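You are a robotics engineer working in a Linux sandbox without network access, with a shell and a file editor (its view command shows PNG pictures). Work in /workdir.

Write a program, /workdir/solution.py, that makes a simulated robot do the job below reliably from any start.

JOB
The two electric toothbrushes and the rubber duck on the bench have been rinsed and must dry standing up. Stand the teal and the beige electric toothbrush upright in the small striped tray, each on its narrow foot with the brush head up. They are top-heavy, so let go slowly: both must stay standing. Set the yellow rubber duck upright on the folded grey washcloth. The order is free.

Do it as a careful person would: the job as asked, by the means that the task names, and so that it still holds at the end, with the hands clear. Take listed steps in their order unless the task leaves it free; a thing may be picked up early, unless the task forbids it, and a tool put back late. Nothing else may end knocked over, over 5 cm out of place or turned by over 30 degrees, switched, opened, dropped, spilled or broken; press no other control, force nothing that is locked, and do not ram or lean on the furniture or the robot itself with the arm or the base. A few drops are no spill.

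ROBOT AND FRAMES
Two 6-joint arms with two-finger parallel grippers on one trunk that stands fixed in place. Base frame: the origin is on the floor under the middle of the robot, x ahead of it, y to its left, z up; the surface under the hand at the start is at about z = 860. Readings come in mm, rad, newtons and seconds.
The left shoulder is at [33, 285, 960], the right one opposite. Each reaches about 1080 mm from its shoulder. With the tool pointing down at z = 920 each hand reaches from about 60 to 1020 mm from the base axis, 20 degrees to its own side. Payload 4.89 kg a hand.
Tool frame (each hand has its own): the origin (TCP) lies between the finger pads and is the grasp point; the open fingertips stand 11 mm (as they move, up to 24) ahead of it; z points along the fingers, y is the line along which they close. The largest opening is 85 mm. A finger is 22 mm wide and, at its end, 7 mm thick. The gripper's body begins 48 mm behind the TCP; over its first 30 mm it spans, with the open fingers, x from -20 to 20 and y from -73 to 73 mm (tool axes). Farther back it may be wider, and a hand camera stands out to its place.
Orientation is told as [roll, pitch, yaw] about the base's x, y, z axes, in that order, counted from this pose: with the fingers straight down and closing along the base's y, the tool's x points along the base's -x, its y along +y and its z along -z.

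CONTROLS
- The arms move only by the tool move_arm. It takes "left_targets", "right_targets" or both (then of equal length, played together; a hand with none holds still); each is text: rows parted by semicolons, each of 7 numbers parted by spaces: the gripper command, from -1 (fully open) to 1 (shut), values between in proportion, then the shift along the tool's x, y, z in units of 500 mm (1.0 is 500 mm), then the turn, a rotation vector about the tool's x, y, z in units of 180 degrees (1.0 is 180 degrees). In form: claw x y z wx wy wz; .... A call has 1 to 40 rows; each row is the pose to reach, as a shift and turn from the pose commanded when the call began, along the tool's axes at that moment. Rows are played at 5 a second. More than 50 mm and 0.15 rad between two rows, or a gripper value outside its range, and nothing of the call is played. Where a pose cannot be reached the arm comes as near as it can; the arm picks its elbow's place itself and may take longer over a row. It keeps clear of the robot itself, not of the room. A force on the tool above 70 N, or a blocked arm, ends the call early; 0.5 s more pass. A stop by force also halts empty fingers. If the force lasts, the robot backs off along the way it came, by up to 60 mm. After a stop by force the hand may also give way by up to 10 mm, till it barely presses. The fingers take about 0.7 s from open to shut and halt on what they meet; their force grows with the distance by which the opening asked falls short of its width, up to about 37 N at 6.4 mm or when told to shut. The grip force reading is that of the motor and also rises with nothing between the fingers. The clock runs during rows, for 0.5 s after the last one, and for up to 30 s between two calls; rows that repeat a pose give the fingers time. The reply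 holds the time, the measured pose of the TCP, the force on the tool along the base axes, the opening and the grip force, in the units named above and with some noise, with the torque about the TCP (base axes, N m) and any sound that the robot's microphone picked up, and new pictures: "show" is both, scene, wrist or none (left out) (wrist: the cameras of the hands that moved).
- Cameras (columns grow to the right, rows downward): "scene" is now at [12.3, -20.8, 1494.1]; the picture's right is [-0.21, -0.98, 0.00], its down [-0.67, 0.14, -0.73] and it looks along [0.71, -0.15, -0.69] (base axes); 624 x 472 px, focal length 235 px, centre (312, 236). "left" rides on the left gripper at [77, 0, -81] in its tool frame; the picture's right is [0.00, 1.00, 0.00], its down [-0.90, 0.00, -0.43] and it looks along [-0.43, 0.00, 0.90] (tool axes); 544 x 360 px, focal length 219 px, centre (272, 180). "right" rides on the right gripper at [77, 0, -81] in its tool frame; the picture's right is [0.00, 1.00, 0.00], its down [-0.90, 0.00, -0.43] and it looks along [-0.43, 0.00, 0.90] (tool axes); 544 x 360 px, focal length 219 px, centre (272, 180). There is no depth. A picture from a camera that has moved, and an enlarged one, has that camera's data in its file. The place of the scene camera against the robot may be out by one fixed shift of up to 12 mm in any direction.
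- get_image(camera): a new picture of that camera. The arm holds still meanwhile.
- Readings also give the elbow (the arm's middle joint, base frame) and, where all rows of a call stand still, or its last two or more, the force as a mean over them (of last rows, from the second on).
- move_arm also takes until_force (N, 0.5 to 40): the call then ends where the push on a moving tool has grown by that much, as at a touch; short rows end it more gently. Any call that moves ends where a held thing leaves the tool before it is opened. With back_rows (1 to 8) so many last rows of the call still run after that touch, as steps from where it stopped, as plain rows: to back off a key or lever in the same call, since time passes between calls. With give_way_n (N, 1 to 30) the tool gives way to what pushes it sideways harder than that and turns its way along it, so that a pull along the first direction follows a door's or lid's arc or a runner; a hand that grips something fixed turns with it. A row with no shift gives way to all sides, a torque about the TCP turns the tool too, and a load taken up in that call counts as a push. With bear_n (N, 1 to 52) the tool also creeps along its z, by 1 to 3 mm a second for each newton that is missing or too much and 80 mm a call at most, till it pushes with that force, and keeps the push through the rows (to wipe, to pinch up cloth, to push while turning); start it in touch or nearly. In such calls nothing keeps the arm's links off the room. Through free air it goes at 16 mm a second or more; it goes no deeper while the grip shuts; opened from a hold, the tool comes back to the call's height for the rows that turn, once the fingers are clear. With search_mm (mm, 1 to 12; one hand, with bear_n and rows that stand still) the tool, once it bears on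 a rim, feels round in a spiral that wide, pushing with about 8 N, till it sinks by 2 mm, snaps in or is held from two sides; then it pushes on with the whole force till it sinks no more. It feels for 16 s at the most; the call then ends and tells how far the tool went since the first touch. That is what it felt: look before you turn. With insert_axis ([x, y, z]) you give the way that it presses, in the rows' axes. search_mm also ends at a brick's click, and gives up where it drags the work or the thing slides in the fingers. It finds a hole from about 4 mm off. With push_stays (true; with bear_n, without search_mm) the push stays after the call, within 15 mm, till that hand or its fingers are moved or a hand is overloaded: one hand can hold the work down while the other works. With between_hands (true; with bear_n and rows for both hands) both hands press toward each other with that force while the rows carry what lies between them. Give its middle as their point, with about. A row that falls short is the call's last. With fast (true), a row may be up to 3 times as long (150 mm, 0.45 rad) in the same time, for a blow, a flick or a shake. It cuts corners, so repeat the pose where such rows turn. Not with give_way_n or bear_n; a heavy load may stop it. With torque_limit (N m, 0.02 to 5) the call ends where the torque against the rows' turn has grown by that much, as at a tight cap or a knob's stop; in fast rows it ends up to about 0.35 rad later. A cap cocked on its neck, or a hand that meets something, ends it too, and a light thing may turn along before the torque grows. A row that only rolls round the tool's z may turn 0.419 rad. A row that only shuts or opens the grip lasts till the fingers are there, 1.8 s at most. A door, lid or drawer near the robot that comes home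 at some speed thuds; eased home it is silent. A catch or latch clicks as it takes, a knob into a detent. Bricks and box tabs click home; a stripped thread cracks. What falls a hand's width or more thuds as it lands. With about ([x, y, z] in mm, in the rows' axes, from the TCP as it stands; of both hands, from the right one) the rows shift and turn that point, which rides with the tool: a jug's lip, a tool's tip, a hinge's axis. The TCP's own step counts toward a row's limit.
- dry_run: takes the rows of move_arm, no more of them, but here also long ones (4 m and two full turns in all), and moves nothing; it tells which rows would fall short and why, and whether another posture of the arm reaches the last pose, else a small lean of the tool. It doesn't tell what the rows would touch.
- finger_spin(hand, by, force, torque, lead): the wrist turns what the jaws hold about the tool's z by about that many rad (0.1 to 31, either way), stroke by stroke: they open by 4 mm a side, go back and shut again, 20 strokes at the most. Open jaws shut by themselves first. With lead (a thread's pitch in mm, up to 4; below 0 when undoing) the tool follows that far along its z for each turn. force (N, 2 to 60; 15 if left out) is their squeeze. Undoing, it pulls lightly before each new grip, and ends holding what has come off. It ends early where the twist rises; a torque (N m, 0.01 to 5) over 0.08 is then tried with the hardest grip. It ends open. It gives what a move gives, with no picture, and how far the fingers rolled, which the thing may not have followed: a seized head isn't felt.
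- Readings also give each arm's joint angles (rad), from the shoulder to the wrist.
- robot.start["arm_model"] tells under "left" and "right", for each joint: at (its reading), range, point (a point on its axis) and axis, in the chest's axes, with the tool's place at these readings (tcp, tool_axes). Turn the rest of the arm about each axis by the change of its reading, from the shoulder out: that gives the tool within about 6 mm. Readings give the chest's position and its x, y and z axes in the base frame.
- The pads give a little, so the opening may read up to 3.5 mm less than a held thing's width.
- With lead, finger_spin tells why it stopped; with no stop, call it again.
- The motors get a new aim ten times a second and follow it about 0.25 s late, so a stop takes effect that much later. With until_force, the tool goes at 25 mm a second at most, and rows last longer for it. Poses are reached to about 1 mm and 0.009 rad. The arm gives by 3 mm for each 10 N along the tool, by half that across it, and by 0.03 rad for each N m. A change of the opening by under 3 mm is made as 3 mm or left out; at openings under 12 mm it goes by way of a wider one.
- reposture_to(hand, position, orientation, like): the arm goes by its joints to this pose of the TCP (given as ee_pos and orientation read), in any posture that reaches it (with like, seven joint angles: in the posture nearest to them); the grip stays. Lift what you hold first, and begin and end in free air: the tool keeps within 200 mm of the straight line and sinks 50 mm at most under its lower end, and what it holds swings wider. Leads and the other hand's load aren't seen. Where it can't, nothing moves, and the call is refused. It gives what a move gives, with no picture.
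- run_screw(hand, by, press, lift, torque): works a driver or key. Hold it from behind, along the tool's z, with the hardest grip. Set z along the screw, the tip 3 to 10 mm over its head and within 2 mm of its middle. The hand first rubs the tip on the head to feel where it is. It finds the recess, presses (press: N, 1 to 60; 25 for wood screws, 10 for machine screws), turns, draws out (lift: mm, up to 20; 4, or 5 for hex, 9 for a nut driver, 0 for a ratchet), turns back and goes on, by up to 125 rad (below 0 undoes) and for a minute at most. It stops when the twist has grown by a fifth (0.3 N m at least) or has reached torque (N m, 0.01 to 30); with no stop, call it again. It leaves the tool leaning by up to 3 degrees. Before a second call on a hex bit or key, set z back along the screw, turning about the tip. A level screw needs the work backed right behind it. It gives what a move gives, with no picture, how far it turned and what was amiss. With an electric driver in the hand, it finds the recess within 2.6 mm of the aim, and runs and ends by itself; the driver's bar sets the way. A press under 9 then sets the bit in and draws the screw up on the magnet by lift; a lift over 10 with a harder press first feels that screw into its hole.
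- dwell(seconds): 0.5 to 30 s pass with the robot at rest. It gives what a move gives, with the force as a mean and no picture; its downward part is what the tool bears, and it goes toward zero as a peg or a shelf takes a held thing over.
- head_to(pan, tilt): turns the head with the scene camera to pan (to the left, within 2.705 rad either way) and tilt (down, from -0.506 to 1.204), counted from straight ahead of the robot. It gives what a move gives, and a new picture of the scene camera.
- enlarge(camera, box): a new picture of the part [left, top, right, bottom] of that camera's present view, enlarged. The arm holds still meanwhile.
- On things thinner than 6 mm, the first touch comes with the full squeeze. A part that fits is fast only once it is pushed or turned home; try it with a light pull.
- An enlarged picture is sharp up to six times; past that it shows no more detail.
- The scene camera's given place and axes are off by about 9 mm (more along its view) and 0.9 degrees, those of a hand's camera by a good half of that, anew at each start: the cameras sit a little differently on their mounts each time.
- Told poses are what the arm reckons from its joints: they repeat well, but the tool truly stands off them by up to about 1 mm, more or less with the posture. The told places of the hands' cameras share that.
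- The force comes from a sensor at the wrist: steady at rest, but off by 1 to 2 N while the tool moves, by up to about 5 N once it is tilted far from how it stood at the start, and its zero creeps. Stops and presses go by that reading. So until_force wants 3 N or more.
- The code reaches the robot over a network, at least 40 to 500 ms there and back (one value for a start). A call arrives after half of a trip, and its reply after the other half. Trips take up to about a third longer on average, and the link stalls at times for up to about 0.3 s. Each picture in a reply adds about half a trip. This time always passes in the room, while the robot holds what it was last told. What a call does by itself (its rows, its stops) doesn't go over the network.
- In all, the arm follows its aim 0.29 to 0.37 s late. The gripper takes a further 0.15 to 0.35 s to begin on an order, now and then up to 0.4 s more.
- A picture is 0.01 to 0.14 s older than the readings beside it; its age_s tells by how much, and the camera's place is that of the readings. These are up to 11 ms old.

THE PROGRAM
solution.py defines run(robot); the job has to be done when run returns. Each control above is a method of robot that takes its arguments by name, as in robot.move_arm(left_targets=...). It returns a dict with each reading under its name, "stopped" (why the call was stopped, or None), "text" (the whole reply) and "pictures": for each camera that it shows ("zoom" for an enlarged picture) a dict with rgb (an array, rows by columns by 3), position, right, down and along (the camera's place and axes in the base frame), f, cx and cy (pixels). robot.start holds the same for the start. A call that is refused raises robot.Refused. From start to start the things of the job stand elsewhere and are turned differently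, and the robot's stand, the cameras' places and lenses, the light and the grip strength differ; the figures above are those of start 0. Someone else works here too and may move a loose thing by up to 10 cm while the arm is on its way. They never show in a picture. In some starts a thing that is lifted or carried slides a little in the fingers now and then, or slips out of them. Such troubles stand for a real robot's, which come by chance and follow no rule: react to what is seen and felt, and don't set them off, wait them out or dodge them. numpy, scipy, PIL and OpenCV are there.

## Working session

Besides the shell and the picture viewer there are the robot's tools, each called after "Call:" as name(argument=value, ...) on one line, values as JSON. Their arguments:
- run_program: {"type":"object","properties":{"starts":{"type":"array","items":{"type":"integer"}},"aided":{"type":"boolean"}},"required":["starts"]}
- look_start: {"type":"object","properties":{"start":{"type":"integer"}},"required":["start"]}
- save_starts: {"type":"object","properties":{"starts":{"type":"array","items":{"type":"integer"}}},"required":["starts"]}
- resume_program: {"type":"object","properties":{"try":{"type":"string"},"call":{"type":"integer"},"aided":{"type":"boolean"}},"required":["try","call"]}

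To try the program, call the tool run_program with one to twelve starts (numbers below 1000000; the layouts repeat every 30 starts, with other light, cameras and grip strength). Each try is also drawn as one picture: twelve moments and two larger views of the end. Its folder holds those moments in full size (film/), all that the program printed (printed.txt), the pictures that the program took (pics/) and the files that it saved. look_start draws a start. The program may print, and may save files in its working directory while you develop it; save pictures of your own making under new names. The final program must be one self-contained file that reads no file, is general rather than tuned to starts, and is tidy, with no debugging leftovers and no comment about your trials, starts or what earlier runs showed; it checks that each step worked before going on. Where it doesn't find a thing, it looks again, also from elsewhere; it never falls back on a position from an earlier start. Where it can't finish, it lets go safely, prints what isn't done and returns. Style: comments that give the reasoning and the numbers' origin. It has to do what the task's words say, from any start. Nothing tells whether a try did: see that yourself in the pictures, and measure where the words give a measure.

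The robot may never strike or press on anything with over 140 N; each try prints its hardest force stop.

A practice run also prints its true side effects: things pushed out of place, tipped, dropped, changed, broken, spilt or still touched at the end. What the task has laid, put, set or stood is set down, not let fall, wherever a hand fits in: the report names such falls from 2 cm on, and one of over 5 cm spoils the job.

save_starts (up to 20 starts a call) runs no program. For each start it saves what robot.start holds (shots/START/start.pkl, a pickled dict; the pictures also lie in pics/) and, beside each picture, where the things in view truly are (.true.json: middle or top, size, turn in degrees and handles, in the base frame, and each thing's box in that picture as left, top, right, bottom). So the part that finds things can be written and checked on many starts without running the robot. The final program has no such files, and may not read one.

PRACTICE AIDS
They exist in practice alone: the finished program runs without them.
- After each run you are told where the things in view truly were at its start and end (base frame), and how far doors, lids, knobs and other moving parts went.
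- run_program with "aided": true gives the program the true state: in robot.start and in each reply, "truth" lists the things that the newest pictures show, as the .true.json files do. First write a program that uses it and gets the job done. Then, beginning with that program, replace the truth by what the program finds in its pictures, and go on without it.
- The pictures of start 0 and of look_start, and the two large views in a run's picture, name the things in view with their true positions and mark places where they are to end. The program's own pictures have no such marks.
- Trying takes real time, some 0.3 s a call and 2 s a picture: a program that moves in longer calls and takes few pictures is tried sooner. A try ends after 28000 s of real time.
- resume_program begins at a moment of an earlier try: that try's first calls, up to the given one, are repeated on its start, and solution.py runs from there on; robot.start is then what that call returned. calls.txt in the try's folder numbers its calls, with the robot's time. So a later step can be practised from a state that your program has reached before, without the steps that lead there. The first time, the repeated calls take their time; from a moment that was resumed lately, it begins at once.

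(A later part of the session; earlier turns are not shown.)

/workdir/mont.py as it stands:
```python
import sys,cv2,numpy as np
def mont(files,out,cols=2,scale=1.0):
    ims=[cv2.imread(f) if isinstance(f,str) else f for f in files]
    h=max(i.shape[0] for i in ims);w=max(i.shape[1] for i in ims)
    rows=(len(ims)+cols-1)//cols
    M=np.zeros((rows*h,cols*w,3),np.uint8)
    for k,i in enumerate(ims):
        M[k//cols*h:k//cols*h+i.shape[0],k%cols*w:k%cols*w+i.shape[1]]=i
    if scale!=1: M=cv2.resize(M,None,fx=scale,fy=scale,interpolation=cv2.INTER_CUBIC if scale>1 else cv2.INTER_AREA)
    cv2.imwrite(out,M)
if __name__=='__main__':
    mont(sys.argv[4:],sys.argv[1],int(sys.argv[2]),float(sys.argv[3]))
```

```bash
cd /workdir && grep -v "754.0, 20\|866.0, 20\|711.0, 335.0, 877\|822.0, 335.0, 880" runs/005_start0/printed.txt | sed "s/'size'[^]]*], //; s/'name': //; s/, 'box.*//" | grep -v "719.0, -382.0, 919" | head -52 | cut -c1-140; ls runs/005_start0/pics/*.png | tr '\n' ' '
```

```text
1.9 right [651.6, -110.5, 1000.0] [-0.002, -0.002, -0.365] F [0.3, -1.1, 0.3] T [0.15, 0.03, 0.0] o 85.3 0.0 None
6.9 right [650.4, -111.0, 895.8] [0.0, -0.002, -0.365] F [0.4, -0.1, 0.4] T [0.01, 0.04, 0.02] o 85.3 0.1 None
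8.6 right [650.4, -111.0, 895.8] [0.0, -0.002, -0.365] F [0.3, -0.4, 0.3] T [0.05, 0.03, 0.01] o 76.4 0.1 None
10.5 right [650.4, -111.0, 895.8] [0.0, -0.002, -0.365] F [0.2, -0.2, 0.5] T [0.03, 0.02, 0.02] o 72.5 0.2 None
12.3 right [650.5, -111.0, 895.8] [0.0, -0.002, -0.365] F [0.4, 0.0, 0.7] T [-0.01, 0.04, 0.01] o 68.5 0.2 None
14.1 right [650.5, -111.0, 896.0] [0.0, -0.002, -0.365] F [-0.5, -0.6, 3.9] T [0.01, 0.04, 0.02] o 68.0 17.7 None
15.7 right [650.5, -111.0, 896.1] [0.0, -0.002, -0.365] F [0.4, -0.3, 3.7] T [0.02, 0.05, 0.02] o 67.6 35.7 None
16.9 right [650.5, -111.0, 896.1] [0.0, -0.002, -0.365] F [1.1, -0.3, 3.1] T [0.0, 0.11, 0.02] o 67.6 35.5 None
18.1 right [650.5, -111.0, 896.1] [0.0, -0.003, -0.365] F [0.7, -0.8, 3.6] T [0.08, 0.07, 0.01] o 67.6 36.1 None
19.1 right [651.0, -111.5, 933.8] [-0.002, 0.007, -0.374] F [0.9, -0.6, -0.6] T [0.07, 0.11, -0.01] o 67.6 35.1 None
     {'rubber duck', 'centre': [652.0, -112.0, 936.0], 'yaw': 158.0, 'tilt': 1, 'foot_top_z': [898.0, 974.0]}
21.4 right [717.6, -382.2, 935.3] [0.003, -0.002, -0.365] F [0.0, -0.9, 0.0] T [0.1, 0.0, 0.0] o 67.6 35.8 None
26.4 right [717.3, -381.6, 897.6] [0.003, -0.005, -0.364] F [-4.1, 1.0, 17.6] T [-0.03, 0.32, -0.04] o 67.6 34.6 None
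     {'rubber duck', 'centre': [717.0, -381.0, 911.0], 'yaw': 159.0, 'tilt': 0, 'foot_top_z': [873.0, 949.0]}
30.1 right [717.7, -381.1, 902.9] [0.003, 0.0, -0.365] F [-0.6, -0.8, 3.2] T [0.14, 0.05, 0.01] o 85.3 0.1 None
31.8 right [716.8, -381.7, 1041.7] [-0.002, -0.002, -0.364] F [-0.2, -1.2, 0.5] T [0.15, -0.03, -0.01] o 85.3 0.1 None
34.0 left [713.7, 335.3, 987.2] [0.003, 0.696, 0.003] F [-2.1, -1.1, 0.2] T [0.08, -0.19, -0.1] o 60.5 0.1 None
39.0 left [713.6, 334.6, 885.0] [-0.005, 0.702, -0.004] F [-1.1, -0.8, 0.0] T [0.06, -0.07, -0.07] o 60.5 0.1 None
43.8 left [713.7, 334.6, 885.2] [-0.007, 0.7, -0.003] F [-1.1, -0.8, 0.0] T [0.06, -0.06, -0.08] o 27.5 34.9 None
45.3 left [713.6, 334.5, 966.0] [0.005, 0.698, 0.004] F [-1.2, -1.3, -1.7] T [0.1, -0.05, -0.13] o 27.3 35.0 None
     {'electric toothbrush', 'centre': [711.0, 335.0, 956.0], 'yaw': 90.0, 'tilt': 90, 'foot_top_z': [941.0, 972.0]}
     {'toothbrush head', 'centre': [822.0, 335.0, 956.0], 'yaw': 90.0, 'tilt': 90, 'foot_top_z': [950.0, 962.0]}
48.8 left [620.0, 300.3, 1000.6] [-0.009, -0.839, 0.005] F [0.0, 1.5, -1.4] T [-0.13, -0.01, -0.14] o 27.3 35.1 None
     {'electric toothbrush', 'centre': [631.0, 301.0, 998.0], 'yaw': 93.0, 'tilt': 2, 'foot_top_z': [922.0, 1074.0]}
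     {'toothbrush head', 'centre': [634.0, 302.0, 1109.0], 'yaw': 93.0, 'tilt': 2, 'foot_top_z': [1073.0, 1146.0]}
53.4 right [620.1, -50.3, 1101.0] [-0.002, -0.902, 1.569] F [-0.5, 0.3, 2.1] T [-0.26, -0.07, 0.0] o 85.3 0.0 None
55.3 right [618.7, 130.4, 1060.3] [0.002, -0.901, 1.567] F [-0.7, 0.0, 1.7] T [-0.19, -0.08, -0.01] o 85.3 0.0 None
     {'electric toothbrush', 'centre': [631.0, 301.0, 998.0], 'yaw': 93.0, 'tilt': 2, 'foot_top_z': [922.0, 1073.0]}
     {'toothbrush head', 'centre': [635.0, 302.0, 1109.0], 'yaw': 93.0, 'tilt': 2, 'foot_top_z': [1073.0, 1145.0]}
57.4 right [621.7, -50.5, 1099.9] [0.0, -0.904, 1.574] F [-1.1, 0.4, 1.7] T [-0.25, -0.1, -0.05] o 85.3 0.1 None
61.3 right [331.1, -560.6, 1152.2] [-0.004, 0.0, 0.002] F [1.0, -0.5, 0.4] T [0.06, 0.14, 0.0] o 85.3 0.1 None
63.2 left [630.7, 104.7, 992.0] [0.002, -0.838, -0.001] F [0.2, 1.7, -1.6] T [-0.16, -0.03, -0.19] o 27.3 34.8 None
64.3 left [630.3, 105.3, 952.1] [-0.004, -0.836, 0.004] F [0.1, 0.7, -1.1] T [-0.05, 0.03, -0.07] o 27.3 35.1 None
67.1 left [631.2, 105.1, 941.8] [-0.004, -0.838, 0.004] F [0.4, 1.0, 0.8] T [-0.12, 0.02, -0.09] o 27.3 35.3 stopped in row 11 (left hand): 
     {'electric toothbrush', 'centre': [642.0, 105.0, 939.0], 'yaw': 93.0, 'tilt': 2, 'foot_top_z': [864.0, 1015.0]}
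     {'toothbrush head', 'centre': [645.0, 106.0, 1051.0], 'yaw': 93.0, 'tilt': 2, 'foot_top_z': [1015.0, 1087.0]}
68.4 left [631.2, 105.1, 941.8] [-0.004, -0.838, 0.004] F [0.3, 1.1, 0.2] T [-0.12, 0.02, -0.1] o 27.3 19.4 None
70.2 left [631.2, 105.1, 941.8] [-0.004, -0.838, 0.004] F [0.5, 1.3, 0.3] T [-0.12, 0.03, -0.1] o 27.3 1.1 None
72.0 left [631.2, 105.1, 941.8] [-0.004, -0.838, 0.004] F [0.3, 1.2, 0.4] T [-0.12, 0.06, -0.1] o 30.0 0.1 None
73.2 left [631.2, 105.1, 941.8] [-0.004, -0.838, 0.004] F [0.3, 1.2, 0.4] T [-0.12, 0.05, -0.09] o 32.8 0.1 None
74.4 left [631.2, 105.1, 941.8] [-0.004, -0.838, 0.004] F [0.2, 1.3, 0.2] T [-0.14, 0.02, -0.11] o 35.9 0.1 None
76.0 left [631.2, 105.1, 941.8] [-0.004, -0.838, 0.004] F [0.3, 1.1, 0.2] T [-0.12, 0.03, -0.1] o 39.9 0.0 None
77.6 left [631.2, 105.1, 941.8] [-0.004, -0.838, 0.004] F [0.0, 1.3, 0.5] T [-0.13, 0.04, -0.12] o 50.0 0.0 None
79.2 left [631.2, 105.1, 941.8] [-0.004, -0.838, 0.004] F [0.2, 1.1, 0.4] T [-0.12, 0.04, -0.09] o 60.1 0.0 None
     {'electric toothbrush', 'centre': [639.0, 106.0, 939.0], 'yaw': 95.0, 'tilt': 0, 'foot_top_z': [864.0, 1014.0]}
     {'toothbrush head', 'centre': [639.0, 106.0, 1050.0], 'yaw': 95.0, 'tilt': 0, 'foot_top_z': [1014.0, 1086.0]}
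81.4 left [556.6, 104.9, 1008.4] [-0.003, -0.84, 0.004] F [0.0, 1.4, 0.1] T [-0.11, -0.03, -0.15] o 60.1 0.1 None
     {'electric toothbrush', 'centre': [639.0, 106.0, 939.0], 'yaw': 95.0, 'tilt': 0, 'foot_top_z': [864.0, 1014.0]}
     {'toothbrush head', 'centre': [639.0, 106.0, 1050.0], 'yaw': 95.0, 'tilt': 0, 'foot_top_z': [1014.0, 1086.0]}
86.0 left [333.2, 561.5, 1152.4] [0.002, -0.004, -0.009] F [0.2, -0.4, -0.2] T [0.06, 0.03, -0.01] o 60.1 0.0 None
     {'electric toothbrush', 'centre': [639.0, 106.0, 939.0], 'yaw': 95.0, 'tilt': 0, 'foot_top_z': [864.0, 1014.0]}
runs/005_start0/pics/000_left.png runs/005_start0/pics/000_right.png runs/005_start0/pics/000_scene.png runs/005_start0/pics/002_right.png runs/005_start0/pics/013_right.png runs/005_start0/pics/015_right.png runs/005_start0/pics/018_right.png runs/005_start0/pics/020_left.png runs/005_start0/pics/021_left.png runs/005_start0/pics/023_left.png runs/005_start0/pics/024_left.png runs/005_start0/pics/026_left.png runs/005_start0/pics/029_right.png runs/005_start0/pics/030_zoom.png runs/005_start0/pics/034_left.png runs/005_start0/pics/036_left.png runs/005_start0/pics/046_left.png runs/005_start0/pics/048_left.png runs/005_start0/pics/051_zoom.png runs/005_start0/pics/052_scene.png 
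```

```bash
cd /workdir && P=runs/005_start0/pics; python3 mont.py v/a.png 3 0.9 $P/{002_right,013_right,020_left,021_left,023_left,029_right,030_zoom,034_left,036_left,048_left,051_zoom,052_scene}.png; grep stopped runs/005_start0/printed.txt
```

```text
67.1 left [631.2, 105.1, 941.8] [-0.004, -0.838, 0.004] F [0.4, 1.0, 0.8] T [-0.12, 0.02, -0.09] o 27.3 35.3 stopped in row 11 (left hand): the force on the tool changed by as much as was asked; the commanded pose now lies on the row's line, as far along as the tool got
```

View /workdir/v/a.png

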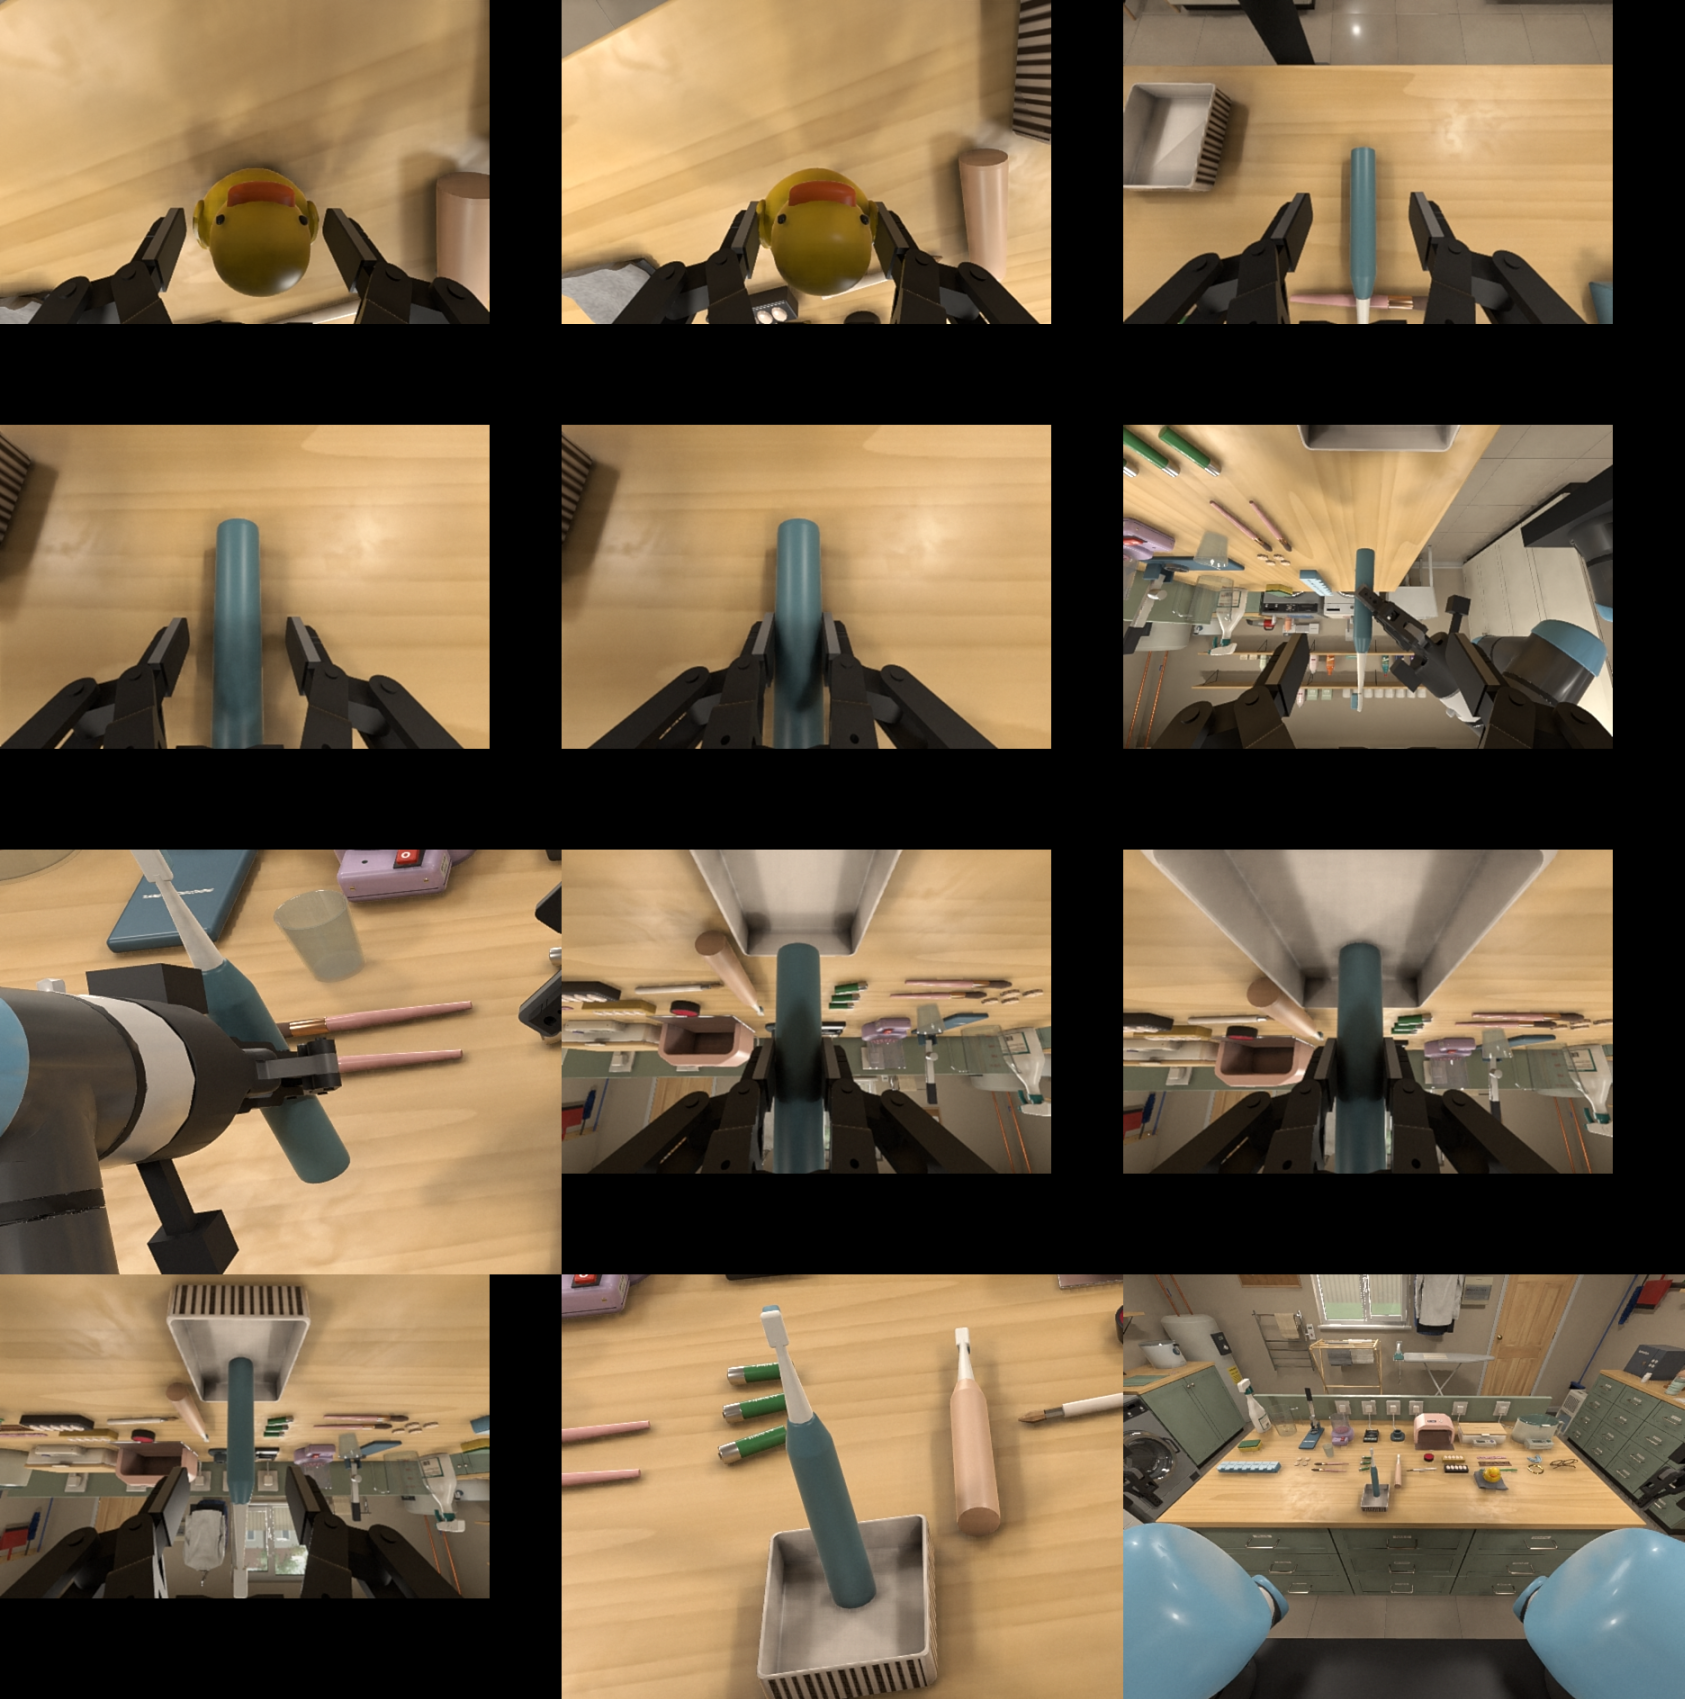

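```bash
cd /workdir && df -h . | tail -1
mkdir -p src && cat > src/a_head.py <<'E'
"""Stand two electric toothbrushes in the striped tray and set the rubber duck on the washcloth.

Lengths are in mm and in the base frame unless a name says otherwise.  A pose is a pair
(position, rotation matrix).  The sizes of the things were measured on the things themselves.
"""
import itertools

import cv2
import numpy as np
from scipy import ndimage, optimize
from scipy.spatial import cKDTree
from scipy.spatial.transform import Rotation

BENCH = 860.0
UP = np.array([0.0, 0.0, 1.0])
FINGERS_DOWN = np.diag([-1.0, 1.0, -1.0])       # the tool's axes at orientation [0, 0, 0]


class Setback(Exception):
    """A step did not work out; the caller looks again and decides anew."""


def unit(vector):
    return vector / np.linalg.norm(vector, axis=-1, keepdims=True)


def turn(axis, degrees):
    return Rotation.from_rotvec(np.radians(degrees) * np.asarray(axis, float)).as_matrix()


def heading(degrees):
    return np.array([np.cos(np.radians(degrees)), np.sin(np.radians(degrees)), 0.0])


def bearing(vector):
    return np.degrees(np.arctan2(vector[1], vector[0]))


def angle_between(a, b):
    return np.degrees(np.arccos(np.clip(unit(a) @ unit(b), -1, 1)))


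def swing(a, b):
    """The shortest rotation that takes direction a to direction b."""
    return Rotation.align_vectors([b], [a])[0].as_matrix()


def at_height(point, z):
    return np.array([point[0], point[1], z])


def shifted(pose, shift):
    return pose[0] + shift, pose[1]


def compose(outer, inner):
    return outer[0] + outer[1] @ inner[0], outer[1] @ inner[1]


def inverse(pose):
    return -pose[1].T @ pose[0], pose[1].T


def place(pose, points):
    return pose[0] + np.asarray(points) @ pose[1].T


E
cat > src/c_arm.py <<'E'
# ---------------------------------------------------------------------------------------------
# The arms
# ---------------------------------------------------------------------------------------------

# Link lengths, worked out from the joint points in robot.start["arm_model"].
UPPER_ARM, FOREARM, WRIST_INSET, WRIST_LINK, WRIST_TO_TCP = 425.0, 392.0, 134.0, 100.0, 242.0
FULL_OPENING = 85.0


def glide(waypoints, pivot=np.zeros(3), step=30.0, step_degrees=5.0):
    """Poses that lead through the waypoints, the tool's point `pivot` going in straight lines."""
    poses = []
    for (p0, r0), (p1, r1) in zip(waypoints, waypoints[1:]):
        twist = Rotation.from_matrix(r0.T @ r1).as_rotvec()
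        a, b = p0 + r0 @ pivot, p1 + r1 @ pivot
        angle = np.linalg.norm(twist)
        length = np.linalg.norm(b - a) + angle * np.linalg.norm(pivot)
        count = int(max(length / step, np.degrees(angle) / step_degrees)) + 1
        shares = np.arange(1, count + 1) / count
        for share, r in zip(shares, r0 @ Rotation.from_rotvec(np.outer(shares, twist)).as_matrix()):
            poses.append((a + share * (b - a) - r @ pivot, r))
    return poses


def finger_balls(opening):
    """Balls (x, y, z, radius; tool frame) that cover the fingers and their links."""
    half = opening / 2
    return np.array([(0, side * (half + out), z, radius) for side in (-1, 1)
                     for out, z, radius in ((1, 10, 12), (4, -8, 13), (13, -30, 19), (12, -55, 22))])


# Balls that cover the gripper's body, the box on its back, the hand camera and the last joint.
HAND_BALLS = np.array([(0, -20, -68, 24), (0, 20, -68, 24), (0, 0, -105, 43), (0, 0, -145, 44),
                       (0, 0, -190, 46), (0, 0, -242, 54), (0, 0, -270, 48), (-42, 0, -110, 34),
                       (55, 0, -95, 14), (84, 0, -93, 23)], float)


class Arm:
    """One arm: its kinematics, and its moves in terms of absolute poses."""

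    def __init__(self, link, side):
        self.link, self.side = link, side
        self.outward = 1 if side == "left" else -1
        start = link.robot.start
        self.root = np.add(start["chest position"], start["arm_model"][side]["point"][0])
        # Here the arm hides nothing of the bench from the head and leaves the other arm room.
        self.rest = (self.root + [270, 140 * self.outward, 190], FINGERS_DOWN)
        self.aim = self.pose
        self.asked_opening = FULL_OPENING

    def reading(self, name):
        return np.array(self.link.reply[f"{self.side}_{name}"], float)

    @property
    def pose(self):
        rotation = Rotation.from_euler("xyz", self.reading("orientation")).as_matrix()
        return self.reading("ee_pos"), rotation @ FINGERS_DOWN

    @property
    def opening(self):
        return float(self.reading("opening"))

    def link_balls(self, poses):
        """Balls that cover wrist and forearm in each pose; None if a pose is out of easy reach.

        This is the closed-form inverse kinematics for the posture that the arm starts in
        (elbow up, wrist not flipped), which it keeps under move_arm.
        """
        p, r = np.array([pose[0] for pose in poses]), np.array([pose[1] for pose in poses])
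        wrist = p - WRIST_TO_TCP * r[:, :, 2]
        offset = wrist - self.root
        radius = np.hypot(offset[:, 0], offset[:, 1])
        if radius.min() < 230 or np.hypot(wrist[:, 0], wrist[:, 1]).min() < 260:
            return None                                 # too near its own shoulder or the trunk
        pan = np.arctan2(offset[:, 1], offset[:, 0]) + self.outward * np.arcsin(WRIST_INSET / radius)
        ahead = np.stack([np.cos(pan), np.sin(pan), 0 * pan], 1)
        across = np.cross(UP, ahead)
        link = np.cross(r[:, :, 2], across)
        if np.linalg.norm(link, axis=1).min() < 0.3:
            return None                                 # within 17 degrees of the wrist's dead point
        link = unit(link)
        knuckle = wrist - WRIST_LINK * link
        out, rise = np.sum((knuckle - self.root) * ahead, 1), knuckle[:, 2] - self.root[2]
        span = np.hypot(out, rise)
        if span.max() > UPPER_ARM + FOREARM - 14 or span.min() < 240:
            return None                                 # elbow nearly straight or folded
        roll = np.arctan2(np.sum(r[:, :, 1] * link, 1), -np.sum(r[:, :, 0] * link, 1))
        if np.abs(np.unwrap(roll)).max() > 2.9:
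            return None                                 # the last joint ends at 3.05 rad
        slope = np.arctan2(rise, out) + np.arccos(
            (UPPER_ARM ** 2 + span ** 2 - FOREARM ** 2) / (2 * UPPER_ARM * span))
        elbow = self.root + UPPER_ARM * (np.cos(slope)[:, None] * ahead + np.sin(slope)[:, None] * UP)
        cuff = knuckle + self.outward * WRIST_INSET * across
        centres = [(wrist + knuckle) / 2, knuckle, (knuckle + cuff) / 2]
        centres += [cuff + share * (elbow - cuff) for share in np.linspace(0, 0.75, 7)]
        centres = np.concatenate(centres)
        return np.column_stack([centres, np.full(len(centres), 56.0)])

    def row(self, pose):
        shift, rotation = compose(inverse(self.aim), pose)
        claw = 1 - 2 * self.asked_opening / FULL_OPENING
        values = [claw, *(shift / 500), *(Rotation.from_matrix(rotation).as_rotvec() / np.pi)]
        return " ".join(f"{value:.6f}" for value in values)

    def play(self, poses, **options):
        """Plays the poses as rows.  Returns why the arm stopped early, or None."""
        for first in range(0, len(poses), 40):
            part = poses[first:first + 40]
            rows = ";".join(self.row(pose) for pose in part)
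            stopped = self.link.call("move_arm", **{f"{self.side}_targets": rows}, **options)["stopped"]
            # Rows count from the commanded pose, which is not told.  The reading scatters round it
            # by 1 mm and 0.009 rad, so it only nudges the estimate, unless the move fell short.
            error = compose(inverse(part[-1]), self.pose)
            twist = Rotation.from_matrix(error[1]).as_rotvec()
            miss = max(np.linalg.norm(error[0]) / 4, np.linalg.norm(twist) / 0.02)
            if stopped or miss > 1:
                self.aim = self.pose
            else:
                self.aim = compose(part[-1], (0.4 * error[0], Rotation.from_rotvec(0.2 * twist).as_matrix()))
            if stopped or miss > 3:
                return stopped or "the arm fell short"
        return None

    def travel(self, waypoints, **pace):
        """Goes through the waypoints in free air."""
        stopped = self.play(glide([self.aim, *waypoints], **pace))
        if stopped:
            raise Setback(f"the {self.side} arm did not get through: {stopped}")

    def feel(self, pose, force, step):
        """Creeps toward the pose and tells whether something was touched on the way."""
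        return self.play(glide([self.aim, pose], step=step), until_force=force) is not None

    def grip(self, *openings):
        """Drives the fingers to one opening after the other while the arm holds still."""
        rows = []
        for self.asked_opening in openings:
            rows.append(self.row(self.aim))
        self.link.call("move_arm", **{f"{self.side}_targets": ";".join(rows)})


class Link:
    """The robot together with its latest reply."""

    def __init__(self, robot):
        self.robot, self.reply = robot, dict(robot.start)

    def call(self, control, **arguments):
        try:
            reply = getattr(self.robot, control)(**arguments)
        except self.robot.Refused as refusal:
            raise Setback(f"{control} was refused: {refusal}") from refusal
        self.reply.update(reply)
        return reply


E
cat > src/x_aided.py <<'E'
import pickle
LOG=[]
class Spy:
    def __init__(s,robot): s.r=robot; s.start=robot.start; s.Refused=robot.Refused; s.n=0; s.tag=''; s.state=dict(robot.start)
    def __getattr__(s,name):
        def f(**kw):
            r=getattr(s.r,name)(**kw); s.n+=1; s.state.update(r)
            if r.get('stopped'): print('   #',s.n,'STOP',r['stopped'][:130])
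            for l in r['text'].split('\n'):
                if 'sound' in l or 'heard' in l: print('   #',s.n,l)
            for c,p in (r.get('pictures') or {}).items():
                LOG.append(dict(n=s.n,tag=s.tag,name=c,src=kw.get('camera',c),cam={k:v for k,v in p.items() if k!='rgb'},truth=r.get('truth'),state={k:v for k,v in s.state.items() if k not in('pictures','truth','text','arm_model')}))
            return r
        return f
def parse(truth,prev):
    out={}
    hs=[np.array(t['centre']) for t in truth if t['name']=='toothbrush head']
    bs=[t for t in truth if t['name']=='electric toothbrush']
    for i,t in enumerate(bs):
        c=np.array(t['centre'])
        if len(bs)==2: name=('beige','teal')[i]
        elif 'teal' in prev and 'beige' in prev: name=min(('beige','teal'),key=lambda k:np.linalg.norm(prev[k][0]-c))
        else: name='teal' if c[1]>130 else 'beige'
        h=[h for h in hs if abs(np.linalg.norm(h-c)-111.5)<3]
        ax=unit(h[0]-c) if h else (heading(t['yaw']-90)*np.sin(np.radians(t['tilt']))+UP*np.cos(np.radians(t['tilt'])))
        out[name]=(c,ax,t['tilt'],bool(h))
    for t in truth:
        k={'rubber duck':'duck','folded washcloth':'cloth','striped tray':'tray'}.get(t['name'])
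        if k: out[k]=(np.array(t['centre']),t['yaw'],t['tilt'])
    return out
def grip_pose(foot,axis,toward,at,lean):
    toward=unit(toward-axis*(toward@axis)); c,s=np.cos(np.radians(lean)),np.sin(np.radians(lean))
    z=c*toward-s*axis; x=-c*axis-s*toward
    return foot+at*axis-12*z,np.column_stack([x,np.cross(z,x),z])
def run(robot):
    np.set_printoptions(precision=1,suppress=True)
    spy=Spy(robot)
    try: job(spy)
    except Setback as e: print('SETBACK',e)
    finally: pickle.dump(LOG,open('log.pkl','wb'))
def job(spy):
    link=Link(spy); arms={s:Arm(link,s) for s in('left','right')}
    W=parse(spy.start['truth'],{})
    def upd(r,arm=None,held=None):
        new=parse(r['truth'],W)
        for k,v in new.items():
            if k==held:
                T=inverse(arm.pose); c=place(T,v[0])
                if k=='duck': print('   held',spy.tag,spy.n,c,round(v[1]-bearing(-arm.pose[1][:,0])),v[2],arm.opening)
                else:
                    a=T[1]@v[1]; print('   held',spy.tag,spy.n,c,'lean %.1f side %.1f'%(np.degrees(np.arctan2(-a[2],-a[0])),np.degrees(a[1])),v[3],arm.opening)
            elif k in W and np.linalg.norm(W[k][0]-v[0])>2.5: print('   MOVED',spy.tag,spy.n,link.reply['time'],k,W[k],v)
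        W.update(new)
    def look(arm,tag,held=None):
        spy.tag=tag; upd(link.call('get_image',camera=arm.side),arm,held)
    def survey(tag):
        spy.tag=tag
        for y in (230,-350):
            pts=np.array([[x,y+dy,z] for x in(470,950) for dy in(-340,340) for z in(860,960)])-sc['position']
            u=sc['cx']+sc['f']*(pts@sc['right'])/(pts@sc['along']); v=sc['cy']+sc['f']*(pts@sc['down'])/(pts@sc['along'])
            upd(link.call('enlarge',camera='scene',box=[int(max(0,u.min())),int(v.min()),int(min(623,u.max())),int(v.max())]))
    for a in arms.values(): a.travel([a.rest],step=45)
    spy.tag='head'; r=link.call('head_to',pan=-0.08,tilt=0.75); sc=r['pictures']['scene']; upd(r)
    survey('survey')
    def guarded(f,a,*args):
        try: f(a,*args)
        except Setback as e:
            print('SETBACK',e); look(a,'lost'); a.grip(85); a.travel([shifted(a.aim,[-40,0,80])]); look(a,'lost'); a.travel([a.rest]); survey('lost'); return False
        return True
    def duck(a):
        for i in range(3):
            c,yaw,_=W['duck']; R=turn(UP,(yaw+90)%180-90)@FINGERS_DOWN
            a.travel([(at_height(c,1000),R)],step=45); look(a,'duck_hover')
            if np.linalg.norm(W['duck'][0]-c)<3: break
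        a.feel((at_height(c,897),R),6,20); look(a,'duck_low'); a.grip(74,0); look(a,'duck_grip','duck')
        a.travel([shifted(a.aim,40*UP)],step=15); look(a,'duck_lift','duck')
        for i in range(3):
            c=W['cloth'][0]; a.travel([(at_height(c,937),R)],step=25); look(a,'duck_over','duck')
            if np.linalg.norm(W['cloth'][0]-c)<3: break
        a.travel([(at_height(c,919),R)],step=5); print(a.reading('wrist_force')); look(a,'duck_down','duck'); a.grip(66,72,78,85)
        a.travel([shifted(a.aim,100*UP)]); look(a,'duck_done'); a.travel([a.rest],step=45)
    def pick(a,name,lean):
        for i in range(3):
            c,ax,_,_=W[name]; g=grip_pose(c-75*ax,ax,-UP,74,lean)
            a.asked_opening=60; a.travel([shifted(g,[-15,0,75])],step=45); look(a,name+'_hover')
            if np.linalg.norm(W[name][0]-c)<3: break
        a.travel([shifted(g,45*UP)])
        a.feel(g,6,20); look(a,name+'_low'); a.grip(38,32,0); look(a,name+'_grip',name)
        a.travel([shifted(a.aim,38*UP)],step=15); look(a,name+'_lift',name)
        return g
    def relay(a,name):
        g=pick(a,name,0)
        c=W[name][0]; best=None
        for dx in range(-160,-50,20):
            for dy in range(-100,1,20):
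                n=c+[dx,dy,0]
                if a.link_balls([shifted(grip_pose(n-75*W[name][1],W[name][1],-UP,74,36),[0,0,40])]) is None: continue
                d=min(np.linalg.norm((n+[s,0,0]-W[k][0])[:2]) for s in(-75,0,75) for k in('tray','cloth'))
                sc_=min(d,130)-0.1*np.hypot(dx,dy)
                if best is None or sc_>best[0]: best=(sc_,np.array([dx,dy,0]))
        a.travel([shifted(a.aim,best[1])],step=25); look(a,name+'_relay',name)
        a.travel([shifted(g,best[1]+8*UP)],step=12)
        a.feel(shifted(g,best[1]+0.5*UP),3,1.5); look(a,name+'_relaydown',name); print(a.reading('wrist_force')); a.grip(24,27,30,34,45,60)
        a.travel([shifted(a.aim,80*UP)]); look(a,name+'_laid')
    def stand(a,name):
        c,ax,_,_=W[name]
        lean=max([l for l in(25,30,35,40) if a.link_balls([shifted(grip_pose(c-75*ax,ax,-UP,74,l),[-15,0,75])]) is not None]+[20])
        print(name,'lean',lean)
        g=pick(a,name,lean)
        c,ax,_,_=W[name]; foot=place(inverse(a.pose),c-75*ax)
        hd=heading(-40*a.outward)
        def slot():
            t,yaw,_=W['tray']; S=[at_height(t,864)+turn(UP,yaw)@[34*i,20*j,0] for i in(-1,1) for j in(-1,1)]
            return max(S,key=lambda s:s[1]*a.outward)
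        st=grip_pose(slot()-70*hd+44*UP,UP,hd,74,lean)
        a.travel([st],pivot=foot,step=25); look(a,name+'_stage',name)
        for i in range(3):
            s=slot(); a.travel([grip_pose(s+44*UP,UP,hd,74,lean)],step=20); look(a,name+'_over',name)
            if np.linalg.norm(slot()-s)<3: break
        spy.tag=name+'_overzoom'; upd(link.call('enlarge',camera=a.side,box=[152,70,392,230]),a,name)
        spy.tag=name+'_overscene'; d=s+130*UP-sc['position']; u=sc['cx']+sc['f']*(d@sc['right'])/(d@sc['along']); v=sc['cy']+sc['f']*(d@sc['down'])/(d@sc['along'])
        upd(link.call('enlarge',camera='scene',box=[int(u-80),int(v-60),int(u+80),int(v+60)]),a,name)
        c,ax,_,_=W[name]; foot=place(inverse(a.pose),c-75*ax); R=swing(ax,UP)@a.pose[1]
        P=(s-R@foot,R); a.travel([shifted(P,44*UP),shifted(P,8*UP)],pivot=foot,step=12); look(a,name+'_near',name)
        a.feel(shifted(P,-8*UP),3.5,1.2); look(a,name+'_touch',name); print(a.reading('wrist_force'))
        a.grip(24,27,30,33,36,42,52); look(a,name+'_open',name)
        a.travel([shifted(a.aim,-100*a.aim[1][:,2])],step=15); look(a,name+'_back')
        a.travel([a.rest],step=45)
    guarded(duck,arms['right']); survey('survey2')
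    guarded(relay,arms['right'],'beige') and guarded(stand,arms['right'],'beige'); survey('survey3')
    guarded(stand,arms['left'],'teal'); survey('final')
    print('END',{k:(v[0],v[2]) for k,v in W.items()})
E
cat src/a_head.py src/c_arm.py src/x_aided.py > solution.py
```

```text
/dev/vda        252G  1.5G   80G   2% /
```

Call:
run_program(starts=[1,2,6], aided=true)

```text
start 1: the program ran to its end; ended at 134 s after 92 calls; force stops 0; side effects: none; picture: runs/006_start1/film.png
truly, at the start (base frame, mm): electric toothbrush middle [754.0, -30.0, 877.0], turned 90.0 degrees; trinket tray top [618.0, 140.0, 864.0], turned -72.0 degrees; electric toothbrush middle [711.0, 285.0, 877.0], turned 90.0 degrees; rubber duck middle [551.0, -27.0, 898.0], turned 152.0 degrees; folded washcloth middle [588.0, -289.0, 870.0], turned -108.0 degrees; striped tray middle [618.0, 140.0, 875.0], turned -72.0 degrees; gel brush middle [805.0, -138.0, 865.0], turned 96.0 degrees; press-on nail stand middle [805.0, -300.0, 872.0], turned 90.0 degrees; makeup brush middle [795.0, 291.0, 866.0], turned 88.0 degrees; toothbrush head middle [866.0, -30.0, 880.0], turned 90.0 degrees; toothbrush head middle [822.0, 285.0, 880.0], turned 90.0 degrees; gel polish pot middle [895.0, -180.0, 869.0], turned 90.0 degrees; rechargeable battery middle [805.0, 130.0, 867.0], turned 110.0 degrees
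truly, at the end (base frame, mm): electric toothbrush middle [609.0, 101.0, 939.0], turned 130.0 degrees; trinket tray top [618.0, 140.0, 864.0], turned -72.0 degrees; electric toothbrush middle [628.0, 178.0, 939.0], turned 51.0 degrees; rubber duck middle [551.0, -150.0, 898.0], turned -162.0 degrees; folded washcloth middle [588.0, -289.0, 870.0], turned -108.0 degrees
truly, parts that move: nails drawer slides from 0 (shut) to 285 (open) mm: 0 at the start, 0 to 0 on the way, 0 at the end; dental drawer slides from 0 (shut) to 285 (open) mm: 0 at the start, 0 to 0 on the way, 0 at the end; toothbrush power key slides from 0 (shut) to 2 (open) mm: 0.2 at the start, -0 to 0.2 on the way, -0 at the end
   MOVED duck_low 9 16.4 duck (array([551., -27., 898.]), 152.0, 0) (array([ 570., -110.,  898.]), 160.0, 0)
   held duck_grip 11 [-55.  -64.4  -0.9] 188 0 0.0
   held duck_lift 13 [-55.2 -64.3  38.6] 188 0 0.0
   held duck_over 15 [ 98.6 105.5  39.4] -134 0 0.0
[ 0.6 -0.1  0.3]
   held duck_down 17 [ 98.1 105.4  20.8] -134 0 0.0
   held beige_grip 30 [-1.8 -0.4 12.3] lean -0.6 side -0.2 True 27.2
   held beige_lift 32 [-2.  -0.4 12. ] lean -0.6 side -0.2 True 27.2
   held beige_relay 34 [-1.8 -0.4 12.1] lean -0.6 side -0.2 True 27.2
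   held beige_relaydown 37 [-2.2 -0.4 12.2] lean -0.6 side -0.2 True 27.2
[ 0.7 -0.2 -1.6]
beige lean 40
   held beige_grip 47 [-0.7  0.7 11.6] lean 40.2 side 0.3 True 27.2
   held beige_lift 49 [-1.1  0.3 11.5] lean 40.2 side 0.3 True 27.2
   held beige_stage 51 [-0.2 -0.2 11.7] lean 39.8 side 0.5 True 27.2
   held beige_over 53 [-0.6 -0.  12.6] lean 40.5 side 0.4 True 27.2
   held beige_overzoom 54 [-0.6 -0.  12.6] lean 40.5 side 0.4 True 27.2
   held beige_overscene 55 [-0.6 -0.  12.6] lean 40.5 side 0.4 True 27.2
   held beige_near 57 [-0.3 -0.3 11.8] lean 40.2 side 0.8 True 27.2
   # 58 STOP stopped in row 11 (right hand): the force on the tool changed by as much as was asked; the commanded pose now lies on the row's li
   held beige_touch 59 [-0.7  0.4 11.9] lean 40.0 side 0.1 True 27.2
[ 2.2 -2.3 -2.6]
   held beige_open 61 [-0.3 -0.5 11.5] lean 39.7 side 0.5 True 52.4
teal lean 40
   held teal_grip 73 [-0.2  0.5 11.1] lean 39.4 side 0.1 True 27.2
   held teal_lift 75 [-0.4  0.6 11.5] lean 39.4 side 0.2 True 27.2
   held teal_stage 77 [-0.7 -0.2 11.1] lean 39.5 side 0.9 True 27.2
   held teal_over 79 [ 0.3  0.3 10.9] lean 38.9 side 0.1 True 27.2
   held teal_overzoom 80 [-0.2 -0.4 11.4] lean 39.2 side 0.5 True 27.2
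   held teal_overscene 81 [-0.2 -0.4 11.4] lean 39.2 side 0.5 True 27.2
   held teal_near 83 [-0.5 -0.4 11.2] lean 39.2 side 0.4 True 27.2
   # 84 STOP stopped in row 10 (left hand): the force on the tool changed by as much as was asked; the commanded pose now lies on the row's lin
   held teal_touch 85 [-0.1  0.8 11.3] lean 39.6 side 0.1 True 27.2
[-0.9  1.7  2.6]
   held teal_open 87 [-0.6 -0.1 11.8] lean 38.8 side 0.7 True 52.4
END {'beige': (array([609., 101., 939.]), 0), 'teal': (array([628., 178., 939.]), 0), 'duck': (array([ 551., -150.,  898.]), 0), 'cloth': (array([ 588., -289.,  870.]), 0), 'tray': (array([618., 140., 875.]), 0)}

start 2: the program ran to its end; ended at 145 s after 83 calls; force stops 0; side effects: none; picture: runs/006_start2/film.png
truly, at the start (base frame, mm): electric toothbrush middle [754.0, -30.0, 877.0], turned 90.0 degrees; trinket tray top [613.0, 122.0, 864.0], turned 92.0 degrees; electric toothbrush middle [711.0, 285.0, 877.0], turned 90.0 degrees; rubber duck middle [582.0, -156.0, 898.0], turned -83.0 degrees; folded washcloth middle [576.0, -439.0, 870.0], turned 20.0 degrees; striped tray middle [613.0, 122.0, 875.0], turned 92.0 degrees; press-on nail stand middle [805.0, -300.0, 872.0], turned 90.0 degrees; rechargeable battery middle [805.0, 130.0, 867.0], turned 110.0 degrees; toothbrush middle [805.0, -500.0, 868.0], turned 92.0 degrees; makeup brush middle [795.0, 291.0, 866.0], turned 88.0 degrees; toothbrush head middle [822.0, 285.0, 880.0], turned 90.0 degrees; rechargeable battery middle [850.0, 130.0, 867.0], turned 100.0 degrees; press-on nail stand middle [885.0, -300.0, 872.0], turned 90.0 degrees; makeup brush middle [845.0, 291.0, 866.0], turned 93.0 degrees; comb middle [860.0, -500.0,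 862.0], turned 92.0 degrees; gel brush middle [805.0, -138.0, 865.0], turned 96.0 degrees
truly, at the end (base frame, mm): electric toothbrush middle [595.0, 87.0, 939.0], turned 129.0 degrees; trinket tray top [613.0, 122.0, 864.0], turned 92.0 degrees; electric toothbrush middle [711.0, 303.0, 876.0], turned 66.0 degrees; rubber duck middle [579.0, -242.0, 898.0], turned -82.0 degrees; folded washcloth middle [576.0, -439.0, 870.0], turned 20.0 degrees
truly, parts that move: nails drawer slides from 0 (shut) to 285 (open) mm: 0 at the start, 0 to 0 on the way, 0 at the end; dental drawer slides from 0 (shut) to 285 (open) mm: 0 at the start, 0 to 0 on the way, 0 at the end; toothbrush power key slides from 0 (shut) to 2 (open) mm: 0.2 at the start, -0 to 0.2 on the way, -0 at the end
   held duck_grip 11 [-0.   0.3 -1. ] 0 0 67.7
   held duck_lift 13 [ 0.2  0.4 -0.1] 0 0 67.7
   # 14 STOP stopped in row 7 (right hand): the held thing left the tool; the commanded pose is now the measured one
SETBACK the right arm did not get through: stopped in row 7 (right hand): the held thing left the tool; the commanded pose is now the measured one
   MOVED lost 15 29.1 duck (array([ 582., -156.,  937.]), -83.0, 0) (array([ 579., -242.,  898.]), -82.0, 0)
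   held beige_grip 30 [-1.6  0.2 12.3] lean -0.8 side -0.4 True 27.2
   held beige_lift 32 [-1.4  0.4 12.4] lean -0.6 side -0.4 True 27.2
   held beige_relay 34 [-1.9 -0.1 13. ] lean -0.8 side 0.2 True 27.2
   held beige_relaydown 37 [-1.8  0.2 12.6] lean -0.6 side 0.1 True 27.2
[-0.1 -0.2 -0.2]
beige lean 40
   held beige_grip 47 [-0.5 -0.2 11.4] lean 40.2 side 0.8 True 27.2
   held beige_lift 49 [-1.4  0.3 11. ] lean 40.3 side 0.2 True 27.2
   held beige_stage 51 [-1.4 -0.1 12. ] lean 40.3 side 0.3 True 27.2
   held beige_over 53 [-2.1  0.7 10.9] lean 39.9 side 0.0 True 27.2
   held beige_overzoom 54 [-2.1  0.7 10.9] lean 39.9 side 0.0 True 27.2
   held beige_overscene 55 [-2.1  0.7 10.9] lean 39.9 side 0.0 True 27.2
   held beige_near 57 [-1.1  0.  11. ] lean 40.3 side 0.3 True 27.2
   # 58 STOP stopped in row 10 (right hand): the force on the tool changed by as much as was asked; the commanded pose now lies on the row's li
   held beige_touch 59 [-1.7 -0.1 11.5] lean 40.3 side 0.3 True 27.2
[-1.4 -0.2  0.5]
   held beige_open 61 [-1.7 -0.1 11.5] lean 39.5 side -0.3 True 52.4
teal lean 40
   held teal_grip 73 [-0.5  0.3 11.6] lean 39.4 side 0.1 True 27.2
   # 74 STOP stopped in row 3 (left hand): the held thing left the tool; the commanded pose is now the measured one
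   # 74 heard: click
SETBACK the left arm did not get through: stopped in row 3 (left hand): the held thing left the tool; the commanded pose is now the measured one
   MOVED lost 75 132.2 teal (array([711., 285., 877.]), array([1., 0., 0.]), 88, True) (array([711., 303., 876.]), array([ 1., -0.,  0.]), 89, True)
END {'beige': (array([595.,  87., 939.]), 0), 'teal': (array([711., 303., 876.]), 89), 'duck': (array([ 579., -242.,  898.]), 0), 'cloth': (array([ 576., -439.,  870.]), 0), 'tray': (array([613., 122., 875.]), 0)}

start 6: the program ran to its end; ended at 108 s after 85 calls; force stops 0; side effects: sonic brush was dropped, not set down; picture: runs/006_start6/film.png
truly, at the start (base frame, mm): electric toothbrush middle [804.0, -80.0, 877.0], turned 90.0 degrees; trinket tray top [613.0, -43.0, 864.0], turned -90.0 degrees; electric toothbrush middle [761.0, 235.0, 877.0], turned 90.0 degrees; rubber duck middle [646.0, -232.0, 898.0], turned 82.0 degrees; folded washcloth middle [733.0, -437.0, 870.0], turned 82.0 degrees; striped tray middle [613.0, -43.0, 875.0], turned -90.0 degrees; press-on nail stand middle [855.0, -350.0, 872.0], turned 90.0 degrees; toothbrush middle [855.0, -550.0, 868.0], turned 92.0 degrees; comb middle [910.0, -550.0, 862.0], turned 92.0 degrees; press-on nail stand middle [935.0, -350.0, 872.0], turned 90.0 degrees; gel brush middle [855.0, -188.0, 865.0], turned 96.0 degrees; emery board middle [960.0, -550.0, 862.0], turned 92.0 degrees
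truly, at the end (base frame, mm): electric toothbrush middle [593.0, -77.0, 939.0], turned 132.0 degrees; trinket tray top [613.0, -43.0, 864.0], turned -90.0 degrees; electric toothbrush middle [739.0, 118.0, 874.0], turned 92.0 degrees; rubber duck middle [642.0, -343.0, 898.0], turned 80.0 degrees; folded washcloth middle [734.0, -438.0, 870.0], turned 82.0 degrees
truly, parts that move: nails drawer slides from 0 (shut) to 285 (open) mm: 0 at the start, 0 to 0 on the way, 0 at the end; dental drawer slides from 0 (shut) to 285 (open) mm: 0 at the start, 0 to 0 on the way, 0 at the end; toothbrush power key slides from 0 (shut) to 2 (open) mm: 0.2 at the start, -0 to 0.2 on the way, -0 at the end
 row 3 (right hand): the held thing left the tool; the commanded pose is now the measured one
SETBACK the right arm did not get through: stopped in row 3 (right hand): the held thing left the tool; the commanded pose is now the measured one
   MOVED lost 15 21.8 duck (array([ 659., -329.,  898.]), 79.0, 0) (array([ 659., -360.,  904.]), 74.0, 34)
   MOVED lost 18 25.1 duck (array([ 659., -360.,  904.]), 74.0, 34) (array([ 642., -343.,  898.]), 80.0, 0)
   held beige_grip 30 [-0.7 -0.3 11.1] lean -0.8 side 0.1 True 26.8
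   held beige_lift 32 [-1.  -0.1 11.6] lean -0.7 side 0.1 True 26.8
   held beige_relay 34 [-1.  -0.1 11.1] lean -0.9 side 0.1 True 26.8
   held beige_relaydown 37 [-0.9 -0.1 11.6] lean -0.9 side 0.1 True 26.8
[-0.5 -0.1 -1.4]
beige lean 40
   held beige_grip 47 [-0.6  0.  11. ] lean 39.8 side 0.0 True 27.2
   held beige_lift 49 [-0.8 -0.2 10.7] lean 39.8 side 0.1 True 27.2
   held beige_stage 51 [-0.4  0.1 10.5] lean 36.1 side -0.3 True 27.2
   held beige_over 53 [ 0.3  0.1 11.2] lean 35.8 side 0.1 True 27.2
   held beige_overzoom 54 [ 0.3  0.1 11.2] lean 35.8 side 0.1 True 27.2
   held beige_overscene 55 [ 0.3  0.1 11.2] lean 35.8 side 0.1 True 27.2
   held beige_near 57 [-0.3  0.3 10.3] lean 35.9 side -0.3 True 27.2
   # 58 STOP stopped in row 11 (right hand): the force on the tool changed by as much as was asked; the commanded pose now lies on the row's li
   held beige_touch 59 [ 0.3 -0.1 10.7] lean 35.8 side -0.3 True 27.2
[1.6 0.  0.5]
   held beige_open 61 [-0.4  0.5 11.6] lean 35.8 side 0.5 True 52.0
teal lean 35
   held teal_grip 73 [-0.8  0.5 11.2] lean 34.6 side -0.3 True 27.2
   held teal_lift 75 [-0.4 -0.5 11.2] lean 34.5 side 0.3 True 27.2
   # 76 STOP stopped in row 7 (left hand): the held thing left the tool; the commanded pose is now the measured one
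   # 76 heard: click, thud
SETBACK the left arm did not get through: stopped in row 7 (left hand): the held thing left the tool; the commanded pose is now the measured one
   MOVED lost 77 99.3 teal (array([761., 235., 915.]), array([1., 0., 0.]), 88, True) (array([739., 126., 874.]), array([ 1., -0., -0.]), 91, True)
   MOVED lost 80 102.8 teal (array([739., 126., 874.]), array([ 1., -0., -0.]), 91, True) (array([739., 118., 874.]), array([ 1.,  0., -0.]), 91, True)
END {'beige': (array([593., -77., 939.]), 0), 'teal': (array([739., 118., 874.]), 91), 'duck': (array([ 642., -343.,  898.]), 0), 'cloth': (array([ 734., -438.,  870.]), 0), 'tray': (array([613., -43., 875.]), 0)}
```

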